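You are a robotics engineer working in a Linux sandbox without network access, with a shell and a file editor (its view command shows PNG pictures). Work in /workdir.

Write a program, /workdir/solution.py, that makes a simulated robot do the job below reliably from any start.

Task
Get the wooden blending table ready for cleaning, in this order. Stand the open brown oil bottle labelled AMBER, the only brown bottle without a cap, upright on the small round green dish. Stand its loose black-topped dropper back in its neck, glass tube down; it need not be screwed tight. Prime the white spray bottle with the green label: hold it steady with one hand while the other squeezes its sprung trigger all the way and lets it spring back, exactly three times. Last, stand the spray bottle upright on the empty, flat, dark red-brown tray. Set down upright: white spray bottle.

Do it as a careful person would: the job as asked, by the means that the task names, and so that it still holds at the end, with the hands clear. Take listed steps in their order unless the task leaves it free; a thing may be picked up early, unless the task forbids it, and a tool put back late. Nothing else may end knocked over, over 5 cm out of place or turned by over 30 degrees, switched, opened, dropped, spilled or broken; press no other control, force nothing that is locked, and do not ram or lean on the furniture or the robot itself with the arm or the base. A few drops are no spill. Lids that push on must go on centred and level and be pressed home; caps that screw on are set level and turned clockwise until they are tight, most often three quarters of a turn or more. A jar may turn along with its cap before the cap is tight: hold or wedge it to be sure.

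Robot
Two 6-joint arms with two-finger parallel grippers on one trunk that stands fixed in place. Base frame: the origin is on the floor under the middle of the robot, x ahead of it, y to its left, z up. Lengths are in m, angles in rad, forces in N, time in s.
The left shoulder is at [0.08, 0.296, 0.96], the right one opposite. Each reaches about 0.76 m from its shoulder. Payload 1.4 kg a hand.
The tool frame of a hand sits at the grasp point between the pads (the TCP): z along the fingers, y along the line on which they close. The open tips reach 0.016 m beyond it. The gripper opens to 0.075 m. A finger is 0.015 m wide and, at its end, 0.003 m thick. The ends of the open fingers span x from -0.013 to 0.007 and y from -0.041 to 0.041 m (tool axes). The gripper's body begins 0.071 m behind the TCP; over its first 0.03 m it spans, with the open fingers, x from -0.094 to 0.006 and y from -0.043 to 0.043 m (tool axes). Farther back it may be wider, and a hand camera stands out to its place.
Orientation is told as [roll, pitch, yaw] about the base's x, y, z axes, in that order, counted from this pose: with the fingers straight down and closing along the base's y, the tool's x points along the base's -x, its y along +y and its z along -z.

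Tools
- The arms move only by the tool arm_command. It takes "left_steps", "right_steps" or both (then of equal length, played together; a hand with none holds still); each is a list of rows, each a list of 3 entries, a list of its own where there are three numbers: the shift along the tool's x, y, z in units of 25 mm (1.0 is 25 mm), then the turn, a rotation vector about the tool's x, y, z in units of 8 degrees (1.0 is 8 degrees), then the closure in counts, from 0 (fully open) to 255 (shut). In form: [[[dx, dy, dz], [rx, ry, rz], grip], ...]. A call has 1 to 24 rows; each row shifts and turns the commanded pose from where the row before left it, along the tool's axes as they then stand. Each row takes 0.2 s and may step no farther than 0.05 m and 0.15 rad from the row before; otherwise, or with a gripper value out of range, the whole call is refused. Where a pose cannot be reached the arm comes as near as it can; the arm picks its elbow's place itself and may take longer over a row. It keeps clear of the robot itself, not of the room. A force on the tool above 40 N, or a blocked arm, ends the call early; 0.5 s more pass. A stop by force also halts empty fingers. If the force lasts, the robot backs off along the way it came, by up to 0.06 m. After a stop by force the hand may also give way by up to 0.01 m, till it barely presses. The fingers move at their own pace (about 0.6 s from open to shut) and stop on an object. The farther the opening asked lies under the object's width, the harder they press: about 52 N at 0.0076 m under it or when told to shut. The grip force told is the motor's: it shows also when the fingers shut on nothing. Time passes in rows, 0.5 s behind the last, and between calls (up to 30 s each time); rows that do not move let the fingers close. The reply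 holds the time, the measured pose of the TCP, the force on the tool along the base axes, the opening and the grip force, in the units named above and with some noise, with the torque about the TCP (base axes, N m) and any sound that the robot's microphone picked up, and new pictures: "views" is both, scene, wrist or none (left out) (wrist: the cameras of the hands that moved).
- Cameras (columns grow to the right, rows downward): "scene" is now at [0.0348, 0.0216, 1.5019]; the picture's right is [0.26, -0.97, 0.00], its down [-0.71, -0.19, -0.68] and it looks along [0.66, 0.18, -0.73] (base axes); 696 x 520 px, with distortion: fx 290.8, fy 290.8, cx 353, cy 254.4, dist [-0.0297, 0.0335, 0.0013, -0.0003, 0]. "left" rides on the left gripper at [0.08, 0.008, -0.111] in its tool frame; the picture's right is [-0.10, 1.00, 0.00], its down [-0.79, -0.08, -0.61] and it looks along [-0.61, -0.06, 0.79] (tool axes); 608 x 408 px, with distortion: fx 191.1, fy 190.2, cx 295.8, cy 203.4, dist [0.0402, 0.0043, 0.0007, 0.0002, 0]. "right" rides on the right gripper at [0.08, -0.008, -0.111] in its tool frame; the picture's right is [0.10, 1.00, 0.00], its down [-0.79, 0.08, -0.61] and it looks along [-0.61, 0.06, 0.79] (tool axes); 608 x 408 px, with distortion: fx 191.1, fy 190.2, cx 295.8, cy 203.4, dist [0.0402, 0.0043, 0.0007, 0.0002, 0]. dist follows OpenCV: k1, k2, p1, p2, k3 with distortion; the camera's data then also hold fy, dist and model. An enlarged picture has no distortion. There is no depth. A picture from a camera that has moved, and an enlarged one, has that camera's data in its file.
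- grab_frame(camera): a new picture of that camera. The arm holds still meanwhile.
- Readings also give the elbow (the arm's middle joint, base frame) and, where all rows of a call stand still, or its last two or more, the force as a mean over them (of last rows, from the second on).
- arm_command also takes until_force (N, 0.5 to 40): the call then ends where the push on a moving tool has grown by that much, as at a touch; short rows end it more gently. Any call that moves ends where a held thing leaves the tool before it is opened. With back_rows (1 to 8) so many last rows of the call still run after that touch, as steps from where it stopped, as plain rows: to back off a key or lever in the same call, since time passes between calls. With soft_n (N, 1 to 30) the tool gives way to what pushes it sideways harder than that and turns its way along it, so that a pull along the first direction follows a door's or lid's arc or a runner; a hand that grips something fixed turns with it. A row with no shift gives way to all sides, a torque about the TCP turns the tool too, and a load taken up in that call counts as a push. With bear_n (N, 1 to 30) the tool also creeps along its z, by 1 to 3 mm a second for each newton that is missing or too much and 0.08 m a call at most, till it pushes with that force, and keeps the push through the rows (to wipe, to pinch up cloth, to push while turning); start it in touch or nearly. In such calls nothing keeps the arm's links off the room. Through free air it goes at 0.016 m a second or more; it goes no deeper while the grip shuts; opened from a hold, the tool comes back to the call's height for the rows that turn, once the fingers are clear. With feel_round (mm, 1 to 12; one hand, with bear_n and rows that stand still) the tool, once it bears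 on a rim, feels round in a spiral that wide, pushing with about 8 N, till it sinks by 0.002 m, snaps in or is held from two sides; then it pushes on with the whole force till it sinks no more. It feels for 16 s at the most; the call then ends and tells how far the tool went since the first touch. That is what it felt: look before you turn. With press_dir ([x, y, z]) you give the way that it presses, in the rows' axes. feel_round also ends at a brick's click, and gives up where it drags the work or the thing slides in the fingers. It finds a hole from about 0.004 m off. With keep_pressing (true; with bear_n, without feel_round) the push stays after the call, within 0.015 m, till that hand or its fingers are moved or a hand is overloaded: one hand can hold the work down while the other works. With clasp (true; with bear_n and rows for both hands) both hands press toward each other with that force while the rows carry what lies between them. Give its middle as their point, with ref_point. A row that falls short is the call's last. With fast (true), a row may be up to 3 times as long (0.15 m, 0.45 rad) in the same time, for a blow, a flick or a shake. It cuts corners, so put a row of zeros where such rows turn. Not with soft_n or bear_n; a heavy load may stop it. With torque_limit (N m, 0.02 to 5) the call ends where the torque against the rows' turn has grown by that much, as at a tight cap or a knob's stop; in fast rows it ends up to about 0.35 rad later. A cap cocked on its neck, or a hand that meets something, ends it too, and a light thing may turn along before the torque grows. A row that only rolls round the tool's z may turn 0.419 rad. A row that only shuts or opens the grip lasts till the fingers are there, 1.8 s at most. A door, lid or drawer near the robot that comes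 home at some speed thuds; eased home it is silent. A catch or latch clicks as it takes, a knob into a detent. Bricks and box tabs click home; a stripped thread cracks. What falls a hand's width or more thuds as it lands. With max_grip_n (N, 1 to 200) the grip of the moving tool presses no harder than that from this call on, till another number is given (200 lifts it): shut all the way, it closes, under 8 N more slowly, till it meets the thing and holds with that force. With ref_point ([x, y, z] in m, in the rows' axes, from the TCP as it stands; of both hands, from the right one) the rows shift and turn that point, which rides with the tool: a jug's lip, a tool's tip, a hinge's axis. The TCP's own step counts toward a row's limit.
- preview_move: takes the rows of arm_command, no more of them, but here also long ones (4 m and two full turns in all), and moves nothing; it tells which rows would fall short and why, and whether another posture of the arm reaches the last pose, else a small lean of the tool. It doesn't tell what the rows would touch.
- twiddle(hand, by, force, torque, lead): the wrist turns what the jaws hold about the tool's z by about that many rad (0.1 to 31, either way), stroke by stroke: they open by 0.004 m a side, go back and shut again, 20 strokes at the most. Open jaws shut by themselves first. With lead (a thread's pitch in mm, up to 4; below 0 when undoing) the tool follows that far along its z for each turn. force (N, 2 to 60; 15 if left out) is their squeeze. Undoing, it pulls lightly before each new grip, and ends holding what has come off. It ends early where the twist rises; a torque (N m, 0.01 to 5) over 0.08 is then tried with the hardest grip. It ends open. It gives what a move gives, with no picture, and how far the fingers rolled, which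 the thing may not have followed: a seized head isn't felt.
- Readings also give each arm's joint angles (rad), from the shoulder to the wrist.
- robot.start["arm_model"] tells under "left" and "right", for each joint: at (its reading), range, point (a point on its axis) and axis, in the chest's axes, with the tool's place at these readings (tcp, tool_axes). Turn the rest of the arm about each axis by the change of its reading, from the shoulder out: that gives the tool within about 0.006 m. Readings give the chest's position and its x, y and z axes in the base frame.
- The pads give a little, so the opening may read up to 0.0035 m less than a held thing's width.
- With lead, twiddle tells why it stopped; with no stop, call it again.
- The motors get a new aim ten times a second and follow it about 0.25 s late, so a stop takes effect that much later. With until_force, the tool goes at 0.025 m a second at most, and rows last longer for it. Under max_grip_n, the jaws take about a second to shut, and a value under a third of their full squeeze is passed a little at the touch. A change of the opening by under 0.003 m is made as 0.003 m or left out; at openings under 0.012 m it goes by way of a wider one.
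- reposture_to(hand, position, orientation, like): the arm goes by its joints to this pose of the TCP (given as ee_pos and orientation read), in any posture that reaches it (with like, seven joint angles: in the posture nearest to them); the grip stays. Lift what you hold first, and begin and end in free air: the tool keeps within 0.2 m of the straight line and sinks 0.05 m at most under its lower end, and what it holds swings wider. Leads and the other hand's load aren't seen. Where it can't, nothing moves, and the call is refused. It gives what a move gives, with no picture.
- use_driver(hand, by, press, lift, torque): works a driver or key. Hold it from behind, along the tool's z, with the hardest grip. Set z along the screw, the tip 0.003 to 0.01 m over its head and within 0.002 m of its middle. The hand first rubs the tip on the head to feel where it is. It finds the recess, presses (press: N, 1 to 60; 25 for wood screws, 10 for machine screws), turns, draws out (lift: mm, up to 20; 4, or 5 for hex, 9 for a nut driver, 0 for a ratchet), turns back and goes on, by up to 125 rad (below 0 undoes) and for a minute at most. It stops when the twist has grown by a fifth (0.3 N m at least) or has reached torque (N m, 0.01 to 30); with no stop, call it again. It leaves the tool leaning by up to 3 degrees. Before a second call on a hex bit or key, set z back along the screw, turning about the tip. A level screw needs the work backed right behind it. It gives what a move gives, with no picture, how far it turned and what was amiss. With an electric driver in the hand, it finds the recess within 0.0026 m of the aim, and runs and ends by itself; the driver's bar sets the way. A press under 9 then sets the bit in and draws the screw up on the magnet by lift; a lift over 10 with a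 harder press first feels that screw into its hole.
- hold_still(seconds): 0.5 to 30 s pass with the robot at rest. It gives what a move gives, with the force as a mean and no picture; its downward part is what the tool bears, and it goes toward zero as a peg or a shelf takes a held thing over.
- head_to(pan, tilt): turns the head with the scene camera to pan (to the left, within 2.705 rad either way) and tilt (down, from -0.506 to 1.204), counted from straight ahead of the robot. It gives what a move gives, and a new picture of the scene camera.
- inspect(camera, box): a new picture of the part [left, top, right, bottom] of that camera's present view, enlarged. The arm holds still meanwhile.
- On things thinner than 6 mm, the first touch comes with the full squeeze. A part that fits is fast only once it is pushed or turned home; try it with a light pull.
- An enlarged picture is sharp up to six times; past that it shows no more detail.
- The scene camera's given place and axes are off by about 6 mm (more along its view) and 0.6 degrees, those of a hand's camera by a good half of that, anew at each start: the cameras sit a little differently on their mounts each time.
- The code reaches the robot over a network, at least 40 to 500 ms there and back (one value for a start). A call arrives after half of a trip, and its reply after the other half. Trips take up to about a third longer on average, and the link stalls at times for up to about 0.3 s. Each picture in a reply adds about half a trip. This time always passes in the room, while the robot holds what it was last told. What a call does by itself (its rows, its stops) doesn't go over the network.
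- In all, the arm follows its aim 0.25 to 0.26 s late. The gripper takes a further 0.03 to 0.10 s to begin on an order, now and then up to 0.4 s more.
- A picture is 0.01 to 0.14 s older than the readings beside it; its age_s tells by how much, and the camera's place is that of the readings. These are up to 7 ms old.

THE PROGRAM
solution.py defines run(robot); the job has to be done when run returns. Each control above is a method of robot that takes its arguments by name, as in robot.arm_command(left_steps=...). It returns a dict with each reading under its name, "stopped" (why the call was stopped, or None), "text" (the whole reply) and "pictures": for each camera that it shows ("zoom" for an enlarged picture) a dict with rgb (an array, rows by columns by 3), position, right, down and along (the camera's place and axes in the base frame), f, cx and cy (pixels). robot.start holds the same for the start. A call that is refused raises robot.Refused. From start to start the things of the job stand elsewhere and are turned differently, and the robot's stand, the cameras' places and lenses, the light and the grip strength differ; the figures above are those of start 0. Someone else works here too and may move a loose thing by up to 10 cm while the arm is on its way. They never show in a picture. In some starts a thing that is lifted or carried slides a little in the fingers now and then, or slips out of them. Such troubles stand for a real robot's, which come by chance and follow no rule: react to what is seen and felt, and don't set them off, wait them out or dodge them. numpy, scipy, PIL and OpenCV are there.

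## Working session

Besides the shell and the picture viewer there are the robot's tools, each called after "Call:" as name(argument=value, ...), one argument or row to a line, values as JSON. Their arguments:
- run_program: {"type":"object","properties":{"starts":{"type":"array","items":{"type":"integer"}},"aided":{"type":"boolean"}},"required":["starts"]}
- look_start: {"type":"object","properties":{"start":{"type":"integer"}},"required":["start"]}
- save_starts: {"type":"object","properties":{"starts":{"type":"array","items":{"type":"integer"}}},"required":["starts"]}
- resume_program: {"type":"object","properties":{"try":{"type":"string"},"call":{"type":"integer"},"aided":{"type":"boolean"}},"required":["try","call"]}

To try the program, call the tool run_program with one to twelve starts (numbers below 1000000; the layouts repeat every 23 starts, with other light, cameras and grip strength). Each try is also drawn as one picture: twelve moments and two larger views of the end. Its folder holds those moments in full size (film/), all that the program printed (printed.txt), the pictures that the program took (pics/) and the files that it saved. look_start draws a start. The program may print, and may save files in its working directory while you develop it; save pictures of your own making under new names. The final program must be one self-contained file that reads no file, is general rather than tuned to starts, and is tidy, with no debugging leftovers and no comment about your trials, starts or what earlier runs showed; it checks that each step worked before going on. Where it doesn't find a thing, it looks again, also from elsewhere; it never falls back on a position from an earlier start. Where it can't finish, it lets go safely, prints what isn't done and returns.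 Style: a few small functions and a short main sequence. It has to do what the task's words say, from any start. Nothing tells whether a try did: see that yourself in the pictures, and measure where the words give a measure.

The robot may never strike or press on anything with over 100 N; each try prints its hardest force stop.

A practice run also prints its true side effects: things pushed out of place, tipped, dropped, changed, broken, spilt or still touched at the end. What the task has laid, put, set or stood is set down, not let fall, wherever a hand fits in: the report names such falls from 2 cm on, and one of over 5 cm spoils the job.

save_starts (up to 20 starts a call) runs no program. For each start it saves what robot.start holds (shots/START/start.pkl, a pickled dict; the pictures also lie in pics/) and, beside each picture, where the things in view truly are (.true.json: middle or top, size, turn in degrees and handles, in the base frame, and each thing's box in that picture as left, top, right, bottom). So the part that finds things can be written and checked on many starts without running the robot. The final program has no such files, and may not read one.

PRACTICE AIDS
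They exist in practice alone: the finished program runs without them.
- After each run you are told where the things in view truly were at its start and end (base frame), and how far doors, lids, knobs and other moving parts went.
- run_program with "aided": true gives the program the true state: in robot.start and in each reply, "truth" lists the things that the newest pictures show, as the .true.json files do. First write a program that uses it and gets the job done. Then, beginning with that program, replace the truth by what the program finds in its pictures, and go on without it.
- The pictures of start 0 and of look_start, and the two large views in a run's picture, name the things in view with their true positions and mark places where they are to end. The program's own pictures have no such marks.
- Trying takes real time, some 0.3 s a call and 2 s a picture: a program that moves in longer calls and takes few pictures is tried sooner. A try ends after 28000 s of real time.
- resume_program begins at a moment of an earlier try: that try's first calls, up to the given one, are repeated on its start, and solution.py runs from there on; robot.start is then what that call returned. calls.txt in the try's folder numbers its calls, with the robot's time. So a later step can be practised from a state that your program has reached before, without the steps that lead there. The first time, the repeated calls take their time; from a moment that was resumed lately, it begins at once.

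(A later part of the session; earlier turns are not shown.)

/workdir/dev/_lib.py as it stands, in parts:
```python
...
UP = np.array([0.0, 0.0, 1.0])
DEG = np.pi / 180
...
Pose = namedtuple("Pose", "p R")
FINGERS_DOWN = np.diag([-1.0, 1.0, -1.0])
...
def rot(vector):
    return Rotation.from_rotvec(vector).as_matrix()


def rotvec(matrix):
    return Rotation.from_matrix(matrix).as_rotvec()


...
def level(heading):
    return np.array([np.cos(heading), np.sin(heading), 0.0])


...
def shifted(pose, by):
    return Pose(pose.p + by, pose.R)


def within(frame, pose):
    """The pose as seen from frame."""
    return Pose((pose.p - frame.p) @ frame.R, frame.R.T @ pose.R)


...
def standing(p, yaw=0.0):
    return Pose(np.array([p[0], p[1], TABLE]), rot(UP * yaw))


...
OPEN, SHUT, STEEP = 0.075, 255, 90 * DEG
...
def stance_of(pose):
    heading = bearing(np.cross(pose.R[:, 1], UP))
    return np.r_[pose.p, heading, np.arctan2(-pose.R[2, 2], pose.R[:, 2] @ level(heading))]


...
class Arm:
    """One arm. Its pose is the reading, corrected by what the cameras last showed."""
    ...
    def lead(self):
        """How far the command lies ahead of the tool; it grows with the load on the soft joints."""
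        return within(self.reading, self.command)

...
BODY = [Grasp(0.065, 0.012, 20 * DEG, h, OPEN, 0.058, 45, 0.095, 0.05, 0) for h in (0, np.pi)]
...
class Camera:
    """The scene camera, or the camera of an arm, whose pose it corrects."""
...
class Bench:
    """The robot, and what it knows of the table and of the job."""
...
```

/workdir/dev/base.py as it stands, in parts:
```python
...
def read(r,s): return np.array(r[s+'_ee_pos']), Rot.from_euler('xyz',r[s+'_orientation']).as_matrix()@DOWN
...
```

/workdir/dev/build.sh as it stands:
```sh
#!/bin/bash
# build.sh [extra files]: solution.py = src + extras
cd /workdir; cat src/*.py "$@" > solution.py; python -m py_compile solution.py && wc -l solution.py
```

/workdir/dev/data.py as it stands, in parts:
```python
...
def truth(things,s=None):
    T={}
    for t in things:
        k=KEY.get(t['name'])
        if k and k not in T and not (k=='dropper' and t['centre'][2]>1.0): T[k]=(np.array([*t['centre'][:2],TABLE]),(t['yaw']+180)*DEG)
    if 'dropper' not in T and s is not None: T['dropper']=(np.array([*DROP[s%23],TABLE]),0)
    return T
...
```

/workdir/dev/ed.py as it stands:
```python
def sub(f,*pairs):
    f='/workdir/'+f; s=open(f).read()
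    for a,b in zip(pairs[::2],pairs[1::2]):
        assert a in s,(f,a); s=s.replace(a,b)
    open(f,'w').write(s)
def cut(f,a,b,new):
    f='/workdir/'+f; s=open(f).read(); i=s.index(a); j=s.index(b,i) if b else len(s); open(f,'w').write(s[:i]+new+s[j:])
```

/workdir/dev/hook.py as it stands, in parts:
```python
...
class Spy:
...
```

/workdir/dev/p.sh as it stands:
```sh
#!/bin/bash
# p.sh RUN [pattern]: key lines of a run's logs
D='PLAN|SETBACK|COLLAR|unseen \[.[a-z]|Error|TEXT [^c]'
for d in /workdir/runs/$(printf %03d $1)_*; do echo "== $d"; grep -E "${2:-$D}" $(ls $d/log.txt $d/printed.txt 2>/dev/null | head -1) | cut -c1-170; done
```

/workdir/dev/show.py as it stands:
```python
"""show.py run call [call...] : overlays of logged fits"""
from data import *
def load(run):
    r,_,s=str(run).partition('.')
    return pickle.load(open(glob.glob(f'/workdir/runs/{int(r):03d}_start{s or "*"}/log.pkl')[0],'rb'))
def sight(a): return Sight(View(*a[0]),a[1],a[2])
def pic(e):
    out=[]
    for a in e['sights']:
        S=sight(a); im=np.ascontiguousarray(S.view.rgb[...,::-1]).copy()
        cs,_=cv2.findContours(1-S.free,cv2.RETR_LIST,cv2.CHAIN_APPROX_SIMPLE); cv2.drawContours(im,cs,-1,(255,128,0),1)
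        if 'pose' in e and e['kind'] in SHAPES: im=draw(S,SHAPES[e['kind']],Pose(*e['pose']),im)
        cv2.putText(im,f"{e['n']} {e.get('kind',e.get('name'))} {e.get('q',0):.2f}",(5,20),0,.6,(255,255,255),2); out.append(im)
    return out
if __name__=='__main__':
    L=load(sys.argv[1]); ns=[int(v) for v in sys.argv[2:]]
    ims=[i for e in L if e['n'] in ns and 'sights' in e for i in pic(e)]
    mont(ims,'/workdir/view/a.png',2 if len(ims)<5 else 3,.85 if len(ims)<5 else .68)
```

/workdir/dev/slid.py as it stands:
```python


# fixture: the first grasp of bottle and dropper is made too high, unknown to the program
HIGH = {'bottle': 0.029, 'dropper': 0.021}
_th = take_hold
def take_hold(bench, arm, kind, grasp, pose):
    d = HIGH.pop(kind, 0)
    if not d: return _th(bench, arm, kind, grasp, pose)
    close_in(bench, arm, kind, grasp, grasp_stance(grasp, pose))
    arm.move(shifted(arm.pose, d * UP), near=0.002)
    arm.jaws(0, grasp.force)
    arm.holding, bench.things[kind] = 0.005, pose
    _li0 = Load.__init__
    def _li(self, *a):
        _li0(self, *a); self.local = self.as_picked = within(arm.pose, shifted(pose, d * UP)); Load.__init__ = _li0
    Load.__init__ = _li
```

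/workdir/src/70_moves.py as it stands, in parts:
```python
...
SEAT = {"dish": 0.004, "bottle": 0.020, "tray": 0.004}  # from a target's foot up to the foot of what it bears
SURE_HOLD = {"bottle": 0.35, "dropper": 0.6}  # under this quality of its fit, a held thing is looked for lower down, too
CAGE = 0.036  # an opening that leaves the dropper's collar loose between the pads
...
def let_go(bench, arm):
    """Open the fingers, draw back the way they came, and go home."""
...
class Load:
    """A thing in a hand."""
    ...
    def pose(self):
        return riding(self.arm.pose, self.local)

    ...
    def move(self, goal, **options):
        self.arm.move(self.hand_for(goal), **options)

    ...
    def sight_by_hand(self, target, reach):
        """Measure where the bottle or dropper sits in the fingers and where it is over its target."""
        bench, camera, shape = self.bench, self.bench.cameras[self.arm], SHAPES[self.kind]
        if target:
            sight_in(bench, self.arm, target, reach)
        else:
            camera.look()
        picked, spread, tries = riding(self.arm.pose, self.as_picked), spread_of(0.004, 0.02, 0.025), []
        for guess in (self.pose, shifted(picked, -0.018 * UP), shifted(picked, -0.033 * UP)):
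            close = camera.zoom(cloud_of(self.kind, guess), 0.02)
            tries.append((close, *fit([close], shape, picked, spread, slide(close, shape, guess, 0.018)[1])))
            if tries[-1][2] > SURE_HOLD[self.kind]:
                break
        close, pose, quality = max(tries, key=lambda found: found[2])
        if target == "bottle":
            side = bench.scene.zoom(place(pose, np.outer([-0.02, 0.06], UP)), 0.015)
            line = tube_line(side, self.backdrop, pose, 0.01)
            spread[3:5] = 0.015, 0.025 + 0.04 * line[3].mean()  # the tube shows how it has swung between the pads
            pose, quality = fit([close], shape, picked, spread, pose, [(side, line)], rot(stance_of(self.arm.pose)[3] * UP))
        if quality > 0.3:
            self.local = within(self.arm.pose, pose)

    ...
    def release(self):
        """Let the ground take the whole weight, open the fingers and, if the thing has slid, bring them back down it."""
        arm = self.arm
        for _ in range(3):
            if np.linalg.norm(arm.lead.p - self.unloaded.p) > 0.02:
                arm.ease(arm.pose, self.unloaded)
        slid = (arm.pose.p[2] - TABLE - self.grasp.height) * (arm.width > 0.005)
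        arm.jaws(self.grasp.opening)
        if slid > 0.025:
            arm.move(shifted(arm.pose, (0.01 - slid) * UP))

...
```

```bash
cd /workdir && dev/p.sh 35 'SETBACK|shut|fit (bottle|dropper).*-guess|lower|COLLAR|TEXT [^c]' | grep -v " t[89] " | awk '/^==/{n=0} {n++; if (n<26) print}' | cut -c1-110 | head -105
```

```text
== /workdir/runs/035_start1
#10 t10   fit dropper q0.95 -guess [-4.5 -3.3  4.2] -true [-2.3 -7.1  4.2] lean 0.0/0
#10 t10   fit dropper q0.95 -guess [-4.5 -3.3  4.2] -true [-2.3 -7.1  4.2] lean 0.0/0
#10 t10   fit dropper q0.95 -guess [-4.5 -3.3  4.2] -true [-2.3 -7.1  4.2] lean 0.0/0
#11 t10   fit bottle q0.90 -guess [-3.9 -1.9  3.6] -true [-0.7 -4.7  3.2] lean 0.0/0
#11 t10   fit bottle q0.90 -guess [-3.9 -1.9  3.6] -true [-0.7 -4.7  3.2] lean 0.0/0
#11 t10   fit bottle q0.90 -guess [-3.9 -1.9  3.6] -true [-0.7 -4.7  3.2] lean 0.0/0
#38 t48 shut left 0.0175 19.4 shift [ 0.1 -9.8  1.5] turn [-0.6 -0.6 -2.1]
#43 t51   fit bottle q0.58 -guess [ -3.    0.7 -17.5] -true [ 1.6 -4.6 10.5] lean 0.8/0
#48 t56   fit bottle q0.92 -guess [ -2.3   1.2 -28.4] -true [ 4.8 -6.   0.7] lean 0.7/1
#53 t59   fit bottle q0.87 -guess [ -1.5   1.4 -28.5] -true [ 5.7 -4.4  0.4] lean 0.5/1
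#60 t64   fit bottle q0.86 -guess [ -1.1   1.4 -27.8] -true [ 5.3 -4.2  1.4] lean 0.2/0
#60 t64 lower from [ 0.  -0.  19.9]
#62 t68 lowered to [-0. -0.  0.]
#92 t107 shut left 0.0138 19.1 shift [-2.9 -7.6  3.1] turn [-1.1  0.2 -1.8]
#98 t113   fit dropper q0.77 -guess [ -4.4   2.  -21.5] -true [ 1.2 -4.1 -1.3] lean 0.7/1
#103 t118   fit dropper q0.64 -guess [ -4.8   2.2 -21.7] -true [ 1.9 -4.5 -0.2] lean 0.5/1
#112 t126   fit dropper q0.79 -guess [ -5.3   2.4 -21.9] -true [ 7.9 -4.3 -3.3] lean 1.4/2
#113 t126   fit dropper q0.67 -guess [ -7.6   2.9 -21.9] -true [ 6.3 -3.8 -3.3] lean 1.4/2
#117 t129   fit dropper q0.48 -guess [ -6.7   2.2 -23.2] -true [ 6.8 -4.5 -4.8] lean 1.4/1
#118 t129   fit dropper q0.43 -guess [ -6.6   2.1 -23.1] -true [ 6.8 -4.5 -4.7] lean 1.5/1
#119 t129   fit dropper q0.45 -guess [ -6.2   2.  -23.2] -true [ 7.1 -4.7 -4.8] lean 1.6/1
#120 t129   fit dropper q0.42 -guess [ -8.    2.6 -23.2] -true [ 5.7 -4.2 -4.8] lean 1.3/1
#125 t133   fit dropper q0.79 -guess [ -4.9   1.8 -21.9] -true [ 9.3 -5.  -3.4] lean 0.4/1
#126 t133   fit dropper q0.60 -guess [ -8.9   2.8 -21.7] -true [ 6.4 -4.1 -3.3] lean 1.0/1
== /workdir/runs/035_start14
#40 t51 shut left 0.0169 16.2 shift [-13.9   1.3  -1. ] turn [ 0.8 -4.3 -0.8]
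#46 t55   fit bottle q0.46 -guess [ -3.1  -0.5 -23. ] -true [-8.3  1.7  4.7] lean 0.6/1
#51 t62   fit bottle q0.67 -guess [ -2.9  -0.7 -27.1] -true [ 2.3  0.4 -2.2] lean 1.0/1
#57 t67   fit bottle q0.77 -guess [ -4.    0.4 -26.4] -true [ 1.4  0.3 -0.8] lean 1.0/1
#62 t70   fit bottle q0.83 -guess [ -2.   -0.7 -28.3] -true [-1.1 -0.   1.8] lean 0.7/1
#69 t76   fit bottle q0.80 -guess [ -1.1  -0.4 -28.3] -true [-2.   0.1  1.3] lean 0.7/1
#69 t76 lower from [-1.2 -0.3 17.7]
#71 t80 lowered to [ 5.1 -1.   0. ]
#101 t120 shut left 0.0145 16.6 shift [-21.7   1.4   4.7] turn [-0.2 -4.9  0.4]
#106 t125   fit dropper q0.00 -guess [0. 0. 0.] -true [-3.5  0.4 21. ] lean 0.3/1
#107 t125   fit dropper q0.25 -guess [  0.1   3.8 -21. ] -true [-3.1  3.7  0.1] lean 0.5/1
#108 t125   fit dropper q0.19 -guess [ -2.5   2.6 -20.6] -true [-5.4  3.4  0.4] lean 0.5/1
#111 t128   fit dropper q0.16 -guess [  1.3  15.8 -16.6] -true [-2.4 15.7  4.4] lean 1.2/1
#112 t128   fit dropper q0.63 -guess [ -0.7  -1.  -21.5] -true [-4.  -0.5 -0.4] lean 1.3/1
#123 t139   fit dropper q0.74 -guess [ -0.6  -0.2 -20.9] -true [ 0.3  0.2 -3.6] lean 1.5/1
#124 t139   fit dropper q0.69 -guess [ -2.    0.1 -20.8] -true [-0.6  0.5 -3.5] lean 2.1/1
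#132 t145   fit dropper q0.58 -guess [ -0.8  -0.2 -20.4] -true [ 2.8  0.5 -4.8] lean 0.7/1
#133 t145   fit dropper q0.58 -guess [ -0.9  -0.  -20.4] -true [ 2.7  0.6 -4.8] lean 0.6/1
#134 t145   fit dropper q0.59 -guess [ -0.9  -0.  -20.4] -true [ 2.7  0.7 -4.8] lean 0.7/1
#135 t145   fit dropper q0.51 -guess [ -4.1   1.  -20.2] -true [ 0.5  1.5 -4.5] lean 1.2/1
#140 t150   fit dropper q0.66 -guess [ -1.5   0.  -20.3] -true [ 3.1  0.1 -4.7] lean 0.3/2
#141 t150   fit dropper q0.56 -guess [ -4.6   0.7 -19.7] -true [ 0.4  1.1 -4.2] lean 0.4/2
#146 t154   fit dropper q0.61 -guess [ -1.3  -0.2 -20.6] -true [ 3.3  0.1 -4.1] lean 0.8/3
#147 t154   fit dropper q0.50 -guess [ -4.4   0.9 -20. ] -true [ 0.5  1.3 -3.5] lean 0.6/3
== /workdir/runs/035_start6
#35 t46 shut left 0.0174 18.8 shift [-3.4  6.9 -0.5] turn [ 0.7 -0.5 -1.3]
#40 t50   fit bottle q0.66 -guess [ -0.3   2.  -19.1] -true [-1.9  4.   9.1] lean 0.1/0
#46 t56   fit bottle q0.88 -guess [ -0.6   1.6 -28.2] -true [-1.2  3.1  0.1] lean 1.8/3
#53 t61   fit bottle q0.84 -guess [ -0.4   1.5 -28.1] -true [0.2 0.8 0.5] lean 0.6/1
#59 t66   fit bottle q0.85 -guess [ -0.1   1.4 -28.2] -true [-0.4  0.9  0.7] lean 0.3/1
#59 t66 lower from [-0.5 -0.9 18.1]
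#62 t72 lowered to [-1.3 -0.8  0. ]
#89 t109 shut left 0.0146 17.8 shift [-3.8  4.8  1.9] turn [ 1.1 -0.5 -1.5]
#95 t114   fit dropper q0.00 -guess [0. 0. 0.] -true [ 0.2  2.8 21.7] lean 0.1/0
#96 t114   fit dropper q0.67 -guess [  0.7  -0.  -20.4] -true [0.7 2.7 1.3] lean 0.3/0
#101 t120   fit dropper q0.64 -guess [ -0.1   0.3 -20.1] -true [-0.3  0.9  1. ] lean 1.4/2
#110 t129   fit dropper q0.62 -guess [ -0.7   0.2 -19.5] -true [ 2.8  2.1 -3.6] lean 0.3/1
#111 t129   fit dropper q0.52 -guess [ -2.2   1.  -19.3] -true [ 1.6  2.7 -3.4] lean 0.8/1
#116 t133   fit dropper q0.60 -guess [  0.5   0.3 -20.4] -true [ 4.5  1.6 -3.9] lean 1.1/0
#117 t133   fit dropper q0.47 -guess [ -2.7   1.4 -20.2] -true [ 2.4  2.6 -3.6] lean 0.2/0
#132 t149   fit dropper q0.64 -guess [ 0.9 -0.3 -0.8] -true [ 6.6 11.6 -1.7] lean 0.3/0
#132 t149 COLLAR True true [ 0.  0. 29.] 0 0
== /workdir/runs/035_start65
#37 t42 shut left 0.0168 17.8 shift [-6.4 -4.1 -1. ] turn [-0.8  1.5  0.8]
#42 t45   fit bottle q0.18 -guess [-3.2  2.1 15. ] -true [-13.3  -0.1  43.5] lean 1.2/1
#43 t45   fit bottle q0.68 -guess [  0.4   2.2 -27.4] -true [-9.  -0.5  1.1] lean 0.8/1
#49 t52   fit bottle q0.76 -guess [ -0.8   1.9 -27.5] -true [-9.3  0.2  0.3] lean 3.0/3
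#54 t56   fit bottle q0.68 -guess [ -0.9   2.  -27.6] -true [-9.  -0.2 -0. ] lean 1.7/2
#59 t58   fit bottle q0.73 -guess [ -0.1   2.3 -27.2] -true [-7.7 -0.8  1.1] lean 2.1/2
#64 t60   fit bottle q0.67 -guess [  0.7   1.5 -27.1] -true [-8.  -0.2  0.9] lean 0.0/0
#64 t60 lower from [-0.8  1.3 18.3]
#68 t65 lowered to [-1.2  0.8  0. ]
#98 t99 shut left 0.0146 16.9 shift [-4.1 -2.5  0.5] turn [-0.5  1.5  1.5]
#106 t106   fit dropper q0.73 -guess [ -2.6  -0.6 -21.7] -true [-6.   0.4  0.8] lean 0.6/1
#112 t111   fit dropper q0.70 -guess [ -4.    0.6 -21.4] -true [-6.5  0.6  0.1] lean 0.8/1
#115 t113   fit dropper q0.44 -guess [ -3.3   1.9 -21.8] -true [-7.   0.6 -0.8] lean 0.2/0
#116 t113   fit dropper q0.49 -guess [ -3.7   2.  -21.8] -true [-7.3  0.6 -0.8] lean 0.1/0
#117 t113   fit dropper q0.48 -guess [ -3.3   1.9 -21.8] -true [-7.   0.6 -0.8] lean 0.2/0
#127 t121   fit dropper q0.52 -guess [ -2.7   2.8 -21.9] -true [-2.6  2.8 -2.1] lean 0.6/1
#128 t121   fit dropper q0.55 -guess [ -3.    3.2 -21.8] -true [-3.1  3.  -2. ] lean 0.6/1
#129 t121   fit dropper q0.53 -guess [ -2.8   2.7 -21.9] -true [-2.7  2.8 -2.1] lean 0.5/1
#130 t121   fit dropper q0.57 -guess [ -2.3   2.5 -21.8] -true [-2.5  2.6 -2. ] lean 0.8/1
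#136 t125   fit dropper q0.55 -guess [ -4.    2.2 -22.1] -true [-0.4  0.9 -4. ] lean 1.2/0
#137 t125   fit dropper q0.50 -guess [ -4.1   2.4 -22.1] -true [-0.5  1.  -4.1] lean 1.1/0
#138 t125   fit dropper q0.47 -guess [ -3.8   2.2 -22.2] -true [-0.1  0.9 -4.1] lean 1.2/0
#139 t125   fit dropper q0.51 -guess [ -6.1   4.1 -22.2] -true [-2.2  2.3 -4.1] lean 1.4/0
#154 t139   fit dropper q0.20 -guess [-2.6 -1.2  0.6] -true [-5.7  1.8 -9.3] lean 0.6/18
```

```bash
cd /workdir/dev && python - <<'E'
from ed import *
cut('src/70_moves.py','SURE_HOLD = ','CAGE = ','SLID = {"bottle": 0.028, "dropper": 0.021}  # how far a thing has slid when the pads close on its neck or bulb\n')
sub('src/70_moves.py','''        for guess in (self.pose, shifted(picked, -0.018 * UP), shifted(picked, -0.033 * UP)):
''','''        slid = shifted(picked, -SLID[self.kind] * UP)
        if self.arm.width < self.grasp.width - 0.008 and self.pose.p[2] > picked.p[2] - 0.009:
            self.local = within(self.arm.pose, slid)
        for guess in (self.pose, slid):
''','''            if tries[-1][2] > SURE_HOLD[self.kind]:''','''            if tries[-1][2] > 0.35:''')
E
python - <<'E'
from show import *
L=load('32.65')
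C=None
for e in L:
    if e['what']=='cmd' and e['side']=='left' and 202<=e['n']<=213:
        r=e['r']; P=Pose(np.array(r['left_ee_pos']),Rotation.from_euler('xyz',r['left_orientation']).as_matrix()@FINGERS_DOWN)
        if C is None: C=P
        else:
            for d,w,g in e['rows']: C=Pose(C.p+C.R@np.array(d)*.025,C.R@rot(np.array(w)*8*DEG))
print(C.p.tolist(),rotvec(C.R).tolist())
open('rel.py','w').write(f'''

def run(robot):
    global SPY
    SPY = robot = Spy(robot)
    pics = {{s: robot.grab_frame(camera=s)['pictures'][s] for s in ('left', 'right')}}
    robot.start = dict(robot.start, pictures=pics)
    Camera.find_mount = lambda *a: None
    b = Bench(robot); arm = b.arms[0]
    arm.shift = np.array([-4.7, 3.9, -3.3]) / 1000; arm.turn = rot(np.array([-.6, 1.2, 1.7]) * DEG)
    arm.grasp, arm.grip, b.things['spray'] = BODY[0], SHUT, standing([.43, 0], -31 * DEG)
    load = Load(b, arm, 'spray', BODY[0])
    arm.command = Pose(np.array({C.p.tolist()}), rot({rotvec(C.R).tolist()}))
    _send = Arm.send
    def send(self, rows, **k):
        _send(self, rows, **k); robot.grab_frame(camera='scene'); t = TRUTH['spray'][0]
        print(stance_of(self.pose)[:3], round(stance_of(self.pose)[4] / DEG), self.lead.p * 1000, self.width, t['centre'], t['tilt'], t['yaw'])
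    Arm.send = send
    load.release(); let_go(b, arm)
''')
E
cd .. && dev/build.sh dev/hook.py dev/rel.py
```

```text
[0.43587791434487194, -0.0103046277730061, 1.127649099403068] [0.3812643879472884, 1.6213411414687413, -0.48732678026605686]
1699 solution.py
```

Call:
resume_program(
  try="032_start65",
  call=213,
  aided=true,
)

```text
start 65: the program ran to its end; ended at 201 s after 14 calls; force stops 0; side effects: oil amber tipped; tip dish broken; picture: runs/036_start65/film.png
truly, at the start (base frame, m): dropper bottle middle [0.698, 0.139, 0.977], turned -122.0 degrees; card dish middle [0.584, 0.16, 0.935], turned -59.0 degrees; dropper cap middle [0.57, 0.3, 0.985], turned -90.0 degrees; trigger bottle of glass cleaner middle [0.438, -0.004, 1.065], turned 149.0 degrees; spray bottle trigger middle [0.47, -0.023, 1.155], turned to -0.0 degrees (shut 0.0, open 20.0); card tray middle [0.561, -0.224, 0.936], turned 135.0 degrees; dropper bottle middle [0.712, 0.257, 0.977], turned -43.0 degrees; dropper bottle middle [0.718, 0.306, 0.977], turned -133.0 degrees; dropper bottle middle [0.718, 0.359, 0.977], turned 72.0 degrees; dropper bottle middle [0.677, 0.501, 0.977], turned -126.0 degrees; dropper cap middle [0.712, 0.257, 1.004], turned -43.0 degrees; dropper cap middle [0.718, 0.306, 1.004], turned -133.0 degrees; dropper cap middle [0.718, 0.359, 1.004], turned 72.0 degrees; blotter stand middle [0.74, -0.25, 0.95], turned -90.0 degrees; dropper cap middle [0.677, 0.501, 1.004], turned -126.0 degrees
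truly, at the end (base frame, m): dropper bottle middle [0.68, 0.144, 0.952], turned -100.0 degrees; card dish middle [8.899, -404.1, -59.995], turned -53.0 degrees; dropper cap middle [0.57, 0.3, 0.985], turned -90.0 degrees; trigger bottle of glass cleaner middle [0.418, -0.002, 1.065], turned 141.0 degrees; spray bottle trigger middle [0.447, -0.025, 1.155], turned to -0.0 degrees (shut 0.0, open 20.0); card tray middle [0.561, -0.224, 0.936], turned 135.0 degrees
truly, parts that move: spray bottle trigger turns from 0 (shut) to 20 (open) degrees: -0 at the start, -0 to -0 on the way, -0 at the end
[0.426 0.004 1.054] 17 [-2.799 -0.22  -0.368] 0.0503 [0.417, 0.009, 1.069] 10 143.0
[0.426 0.004 1.053] 17 [-3.205 -0.407 -0.38 ] 0.075 [0.414, 0.006, 1.069] 9 142.0
[ 0.433 -0.002  1.044] 11 [0. 0. 0.] 0.075 [0.418, -0.002, 1.065] 0 141.0
[ 0.433 -0.002  1.044] 11 [-0.095  0.08  -0.068] 0.075 [0.418, -0.002, 1.065] 0 141.0
[0.355 0.045 1.07 ] 16 [0. 0. 0.] 0.075 [0.418, -0.002, 1.065] 0 141.0
[0.227 0.401 1.149] 40 [-1.433 -3.957 -1.199] 0.075 [0.418, -0.002, 1.065] 0 141.0
```

```bash
cd /workdir/dev && python - <<'E'
from ed import *
sub('src/70_moves.py','''            arm.move(shifted(arm.pose, (0.01 - slid) * UP))''','''            arm.move(shifted(arm.pose, (0.01 - slid) * (UP + 0.5 * level(stance_of(arm.pose)[3]))))''')
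E
cd .. && dev/build.sh dev/hook.py dev/rel.py
```

```text
1699 solution.py
```

Call:
resume_program(
  try="032_start65",
  call=213,
  aided=true,
)

```text
start 65: the program ran to its end; ended at 201 s after 14 calls; force stops 1, the hardest at 40 N; side effects: oil amber tipped; tip dish broken; picture: runs/037_start65/film.png
truly, at the start (base frame, m): dropper bottle middle [0.698, 0.139, 0.977], turned -122.0 degrees; card dish middle [0.584, 0.16, 0.935], turned -59.0 degrees; dropper cap middle [0.57, 0.3, 0.985], turned -90.0 degrees; trigger bottle of glass cleaner middle [0.438, -0.004, 1.065], turned 149.0 degrees; spray bottle trigger middle [0.47, -0.023, 1.155], turned to -0.0 degrees (shut 0.0, open 20.0); card tray middle [0.561, -0.224, 0.936], turned 135.0 degrees; dropper bottle middle [0.712, 0.257, 0.977], turned -43.0 degrees; dropper bottle middle [0.718, 0.306, 0.977], turned -133.0 degrees; dropper bottle middle [0.718, 0.359, 0.977], turned 72.0 degrees; dropper bottle middle [0.677, 0.501, 0.977], turned -126.0 degrees; dropper cap middle [0.712, 0.257, 1.004], turned -43.0 degrees; dropper cap middle [0.718, 0.306, 1.004], turned -133.0 degrees; dropper cap middle [0.718, 0.359, 1.004], turned 72.0 degrees; blotter stand middle [0.74, -0.25, 0.95], turned -90.0 degrees; dropper cap middle [0.677, 0.501, 1.004], turned -126.0 degrees
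truly, at the end (base frame, m): dropper bottle middle [0.68, 0.144, 0.952], turned -100.0 degrees; card dish middle [8.899, -404.1, -59.995], turned -53.0 degrees; dropper cap middle [0.57, 0.3, 0.985], turned -90.0 degrees; trigger bottle of glass cleaner middle [0.413, 0.009, 1.065], turned 150.0 degrees; spray bottle trigger middle [0.445, -0.009, 1.155], turned to -0.0 degrees (shut 0.0, open 20.0); card tray middle [0.561, -0.224, 0.936], turned 135.0 degrees
truly, parts that move: spray bottle trigger turns from 0 (shut) to 20 (open) degrees: -0 at the start, -0 to -0 on the way, -0 at the end
[0.422 0.005 1.042] 19 [-3.205 -0.685 -0.42 ] 0.0531 [0.414, 0.009, 1.067] 4 148.0
[0.412 0.015 1.011] 25 [0. 0. 0.] 0.075 [0.413, 0.009, 1.066] 2 149.0
[0.395 0.027 0.966] 27 [-8.361 -1.316 -1.773] 0.075 [0.413, 0.009, 1.065] 0 150.0
[0.395 0.027 0.966] 27 [-8.451 -1.317 -1.817] 0.075 [0.413, 0.009, 1.065] 0 150.0
[0.315 0.076 1.011] 29 [0. 0. 0.] 0.075 [0.413, 0.009, 1.065] 0 150.0
[0.227 0.401 1.148] 40 [-2.51  -4.643 -1.255] 0.075 [0.413, 0.009, 1.065] 0 150.0
```

```bash
cd /workdir && grep -n -E "PLAN|SETBACK|shut|TEXT [^c]" runs/032_start68/log.txt | sed -n 1,22p | cut -c1-150; grep -c "lost its hold" runs/0{2[5-9],3[0-5]}_*/log.txt | grep -v ":0"
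```

```text
36:#26 t14 PLAN spray -> None right z0.187 p0 h54->-0 [ 0.556 -0.022] [ 0.605 -0.18 ]
41:#40 t36 shut right 0.0306 42.8 shift [-7.2 -2.9 -1.8] turn [ 0.3 -1.   0.5]
80:#88 t83 PLAN bottle -> dish left z0.056 p20 h340->330 [0.698 0.02 ] [0.43  0.088]
84:#105 t106 shut left 0.044 16.4 shift [-4.1 -8.5 -0.2] turn [-0.5 -0.4 -0.2]
105:#146 t137 PLAN dropper -> bottle left z0.076 p30 h10->-30 [0.572 0.195] [0.433 0.089]
109:#160 t155 shut left 0.0266 16.5 shift [-4.5 -9.2  1.5] turn [ 0.  -0.8 -0.1]
150:#225 t204 PLAN spray -> None right z0.187 p0 h15->15 [ 0.609 -0.185] [ 0.55 -0.15]
155:#238 t220 shut right 0.0317 43.2 shift [-3.   1.4  3. ] turn [ 0.7 -1.2  1.3]
156:#252 t234 TEXT None stopped in row 4 (right hand): the held thing left the tool; the commanded pose is now the measured one
157:#252 t234 SETBACK the right hand has lost its hold
165:#274 t266 SETBACK the spray is not to be seen
173:#293 t291 SETBACK the spray is not to be seen
181:#312 t316 SETBACK the spray is not to be seen
189:#331 t341 SETBACK the spray is not to be seen
201:#354 t370 SETBACK the spray is not to be seen
218:#382 t404 SETBACK the spray is not to be seen
231:#406 t433 SETBACK the spray is not to be seen
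245:#431 t464 SETBACK the spray is not to be seen
runs/026_start48/log.txt:1
runs/027_start40/log.txt:1
runs/027_start43/log.txt:1
runs/031_start45/log.txt:1
runs/031_start55/log.txt:1
runs/032_start61/log.txt:1
runs/032_start65/log.txt:1
runs/032_start68/log.txt:1
```

```bash
cd /workdir && cat runs/037_start65/log.txt; echo; cat runs/036_start65/log.txt; sed -n 210,230p runs/037_start65/calls.txt;  sed -n 210,230p runs/036_start65/calls.txt; grep -n "TEXT" runs/032_start65/log.txt; diff runs/036_start65/solution.py runs/037_start65/solution.py
```

```text
210 182.4 s arm_command
211 183.2 s arm_command
212 184.0 s arm_command
213 185.6 s arm_command
214 185.7 s grab_frame
215 185.9 s grab_frame
216 189.6 s arm_command
217 189.7 s grab_frame
218 190.8 s arm_command
219 190.9 s grab_frame
220 192.6 s arm_command
221 192.7 s grab_frame
222 193.6 s arm_command
223 193.7 s grab_frame
224 196.5 s arm_command
225 196.7 s grab_frame
226 200.3 s arm_command
227 200.4 s grab_frame
210 182.4 s arm_command
211 183.2 s arm_command
212 184.0 s arm_command
213 186.0 s arm_command
214 186.1 s grab_frame
215 186.3 s grab_frame
216 189.6 s arm_command
217 189.7 s grab_frame
218 190.8 s arm_command
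219 190.9 s grab_frame
220 192.6 s arm_command
221 192.7 s grab_frame
222 193.6 s arm_command
223 193.7 s grab_frame
224 196.5 s arm_command
225 196.7 s grab_frame
226 200.5 s arm_command
227 200.6 s grab_frame
57:#92 t82 TEXT crash None
115:#216 t194 TEXT thud None
116:#217 t195 TEXT thud None
1184c1184
<             arm.move(shifted(arm.pose, (0.01 - slid) * UP))
---
>             arm.move(shifted(arm.pose, (0.01 - slid) * (UP + 0.5 * level(stance_of(arm.pose)[3]))))
```

```bash
cd /workdir/dev && cat > mv.py <<'E'
from show import *
import re
for d in sorted(glob.glob(f'/workdir/runs/{sys.argv[1]}_*/log.pkl')):
    try: L=pickle.load(open(d,'rb'))
    except Exception: continue
    txt=open(d.replace('log.pkl','log.txt')).read()
    first={}
    for m in re.finditer(r'#(\d+) t\d+ PLAN (?:lay |up )?(?:fallen )?(\w+)',txt): first.setdefault(m[2],int(m[1]))
    shuts=[int(m[1]) for m in re.finditer(r'#(\d+) t\d+ shut',txt)]
    last={}
    for e in L:
        if 'truth' not in e: continue
        for k in ('dish','tray','spray','bottle','dropper'):
            if k not in e['truth']: continue
            cs=[np.array(t['centre']) for t in e['truth'][k]]
            if k not in last:
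                if e['what']=='state' and k in e['things']: last[k]=min(cs,key=lambda c:np.linalg.norm(c[:2]-e['things'][k][0][:2]))
                continue
            if k in first and any(first[k]<s<=e['n'] for s in shuts): continue
            c=min(cs,key=lambda c:np.linalg.norm(c-last[k]))
            if np.linalg.norm(c-last[k])>.008 and (k in('dish','tray','spray') or e['what']=='state'):
                print(d.split('/')[3],e['n'],k,last[k],'->',c); last[k]=c
E
python mv.py '0[23]?' | head -40
```

```text
Traceback (most recent call last):
  File "/workdir/dev/mv.py", line 6, in <module>
    txt=open(d.replace('log.pkl','log.txt')).read()
        ~~~~^^^^^^^^^^^^^^^^^^^^^^^^^^^^^^^^
FileNotFoundError: [Errno 2] No such file or directory: '/workdir/runs/020_start0/log.txt'
```

```bash
cd /workdir/dev && python mv.py '02[1-9]' | head -30; python mv.py '03[0-5]' | head -30
```

```text
022_start4 250 tray [ 0.521 -0.023  0.936] -> [0.545 0.039 0.936]
030_start1 101 dropper [0.57  0.4   0.985] -> [0.559 0.448 0.943]
030_start11 104 dropper [0.57  0.3   0.985] -> [0.698 0.284 0.973]
030_start2 109 dropper [0.57  0.3   0.985] -> [0.437 0.259 0.943]
030_start4 185 dropper [0.57  0.45  0.985] -> [0.595 0.256 0.943]
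032_start65 47 dish [0.584 0.16  0.935] -> [0.528 0.163 0.935]
032_start65 59 dish [0.528 0.163 0.935] -> [0.519 0.162 0.935]
032_start65 64 dish [0.519 0.162 0.935] -> [0.47  0.168 0.935]
032_start65 79 dish [0.47  0.168 0.935] -> [0.422 0.176 0.935]
032_start65 88 dish [0.422 0.176 0.935] -> [0.412 0.177 0.935]
032_start65 93 dish [0.412 0.177 0.935] -> [   8.899 -404.1    -59.995]
032_start65 125 dropper [0.57  0.3   0.985] -> [0.718 0.306 1.004]
032_start65 187 dropper [0.718 0.306 1.004] -> [0.57  0.3   0.985]
```

```bash
cd /workdir/dev && python - <<'E'
from show import *
n=0
for d in sorted(glob.glob('/workdir/runs/02[1-9]_*/log.pkl')+glob.glob('/workdir/runs/03[0-5]_*/log.pkl')):
    s=int(d.split('start')[1].split('/')[0])
    if '029_' in d: continue
    try: L=pickle.load(open(d,'rb'))
    except Exception: continue
    st=[e for e in L if e['what']=='state']
    if not st: continue
    T=truth(json.load(open(f'/workdir/shots/{s%23}/pics/000_scene.true.json'))['things'],s); n+=1
    for k,(p,y) in T.items():
        k='bottle' if k=='amber' else k
        if k in st[0]['truth']:
            c=min((np.array(t['centre']) for t in st[0]['truth'][k]),key=lambda c:np.linalg.norm((c-p)[:2]))
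            if np.linalg.norm((c-p)[:2])>.004: print(d.split('/')[3],k,p[:2],c[:2])
print(n)
E
grep -n -E "PLAN|SETBACK|locate tray" ../runs/022_start4/log.txt | sed -n 1,30p | cut -c1-140
```

```text
85
11:#12 t10   locate tray q0.84 -guess [-1.5 -0.7 -0.1] -true [ 5.5  2.3 -0.1] lean 0.0/0 yaw 115/115
13:#12 t10 PLAN spray -> None left z0.065 p20 h6->300 [0.59  0.142] [ 0.46 -0.18]
29:#71 t103   locate tray q0.81 -guess [-1.4  0.6 -0.1] -true [ 4.1  2.9 -0.1] lean 0.0/0 yaw 115/115
31:#71 t103 PLAN bottle -> dish left z0.056 p30 h10->-10 [0.687 0.208] [0.456 0.243]
50:#117 t166   locate tray q0.77 -guess [-0.9 -0.  -0.1] -true [ 3.2  2.8 -0.2] lean 0.0/0 yaw 115/115
52:#117 t166 PLAN dropper -> bottle left z0.076 p35 h20->-20 [0.572 0.446] [0.453 0.245]
79:#176 t244   locate tray q0.79 -guess [ 0.2 -0.7 -0.1] -true [ 3.4  2.1 -0.3] lean 0.0/0 yaw 115/115
106:#223 t318   locate tray q0.87 -guess [ 4.1  0.7 -0. ] -true [ 7.4  2.8 -0.3] lean 0.0/0 yaw 115/115
108:#223 t318 PLAN spray -> tray right z0.188 p0 h45->40 [ 0.47  -0.184] [ 0.528 -0.02 ]
114:#250 t361   locate tray q0.01 -guess [0. 0. 0.] -true [-16.6 -59.2  -0.3] lean 0.0/0 yaw 115/134
115:#250 t361 SETBACK the tray has been moved
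116:#258 t371   locate tray q0.01 -guess [0. 0. 0.] -true [-17.6 -60.2  -0.3] lean 0.0/0 yaw 115/134
117:#259 t371   locate tray q0.75 -guess [  2.8 -11.1  -0. ] -true [ 4.8  0.9 -0. ] lean 0.0/0 yaw 134/134
119:#262 t377   locate tray q0.86 -guess [-0.1  0.4 -0. ] -true [ 4.7  1.3 -0. ] lean 0.0/0 yaw 134/134
133:#284 t409 SETBACK the spray came to rest too high
135:#306 t436   locate tray q0.82 -guess [-3.8  2.2 -0. ] -true [ 1.   2.1 -0. ] lean 0.0/0 yaw 135/134
137:#309 t442   locate tray q0.80 -guess [-0.   0.2 -0.1] -true [ 1.   2.3 -0.1] lean 0.0/0 yaw 134/134
159:#343 t488   locate tray q0.76 -guess [ 2.2  2.4 -0. ] -true [ 3.2  4.5 -0. ] lean 0.0/0 yaw 134/134
```

```bash
cd /workdir && dev/build.sh dev/hook.py && python -c "print([23*(1000+3571*i)+i for i in range(12)])"
```

```text
1680 solution.py
[23000, 105134, 187268, 269402, 351536, 433670, 515804, 597938, 680072, 762206, 844340, 926474]
```

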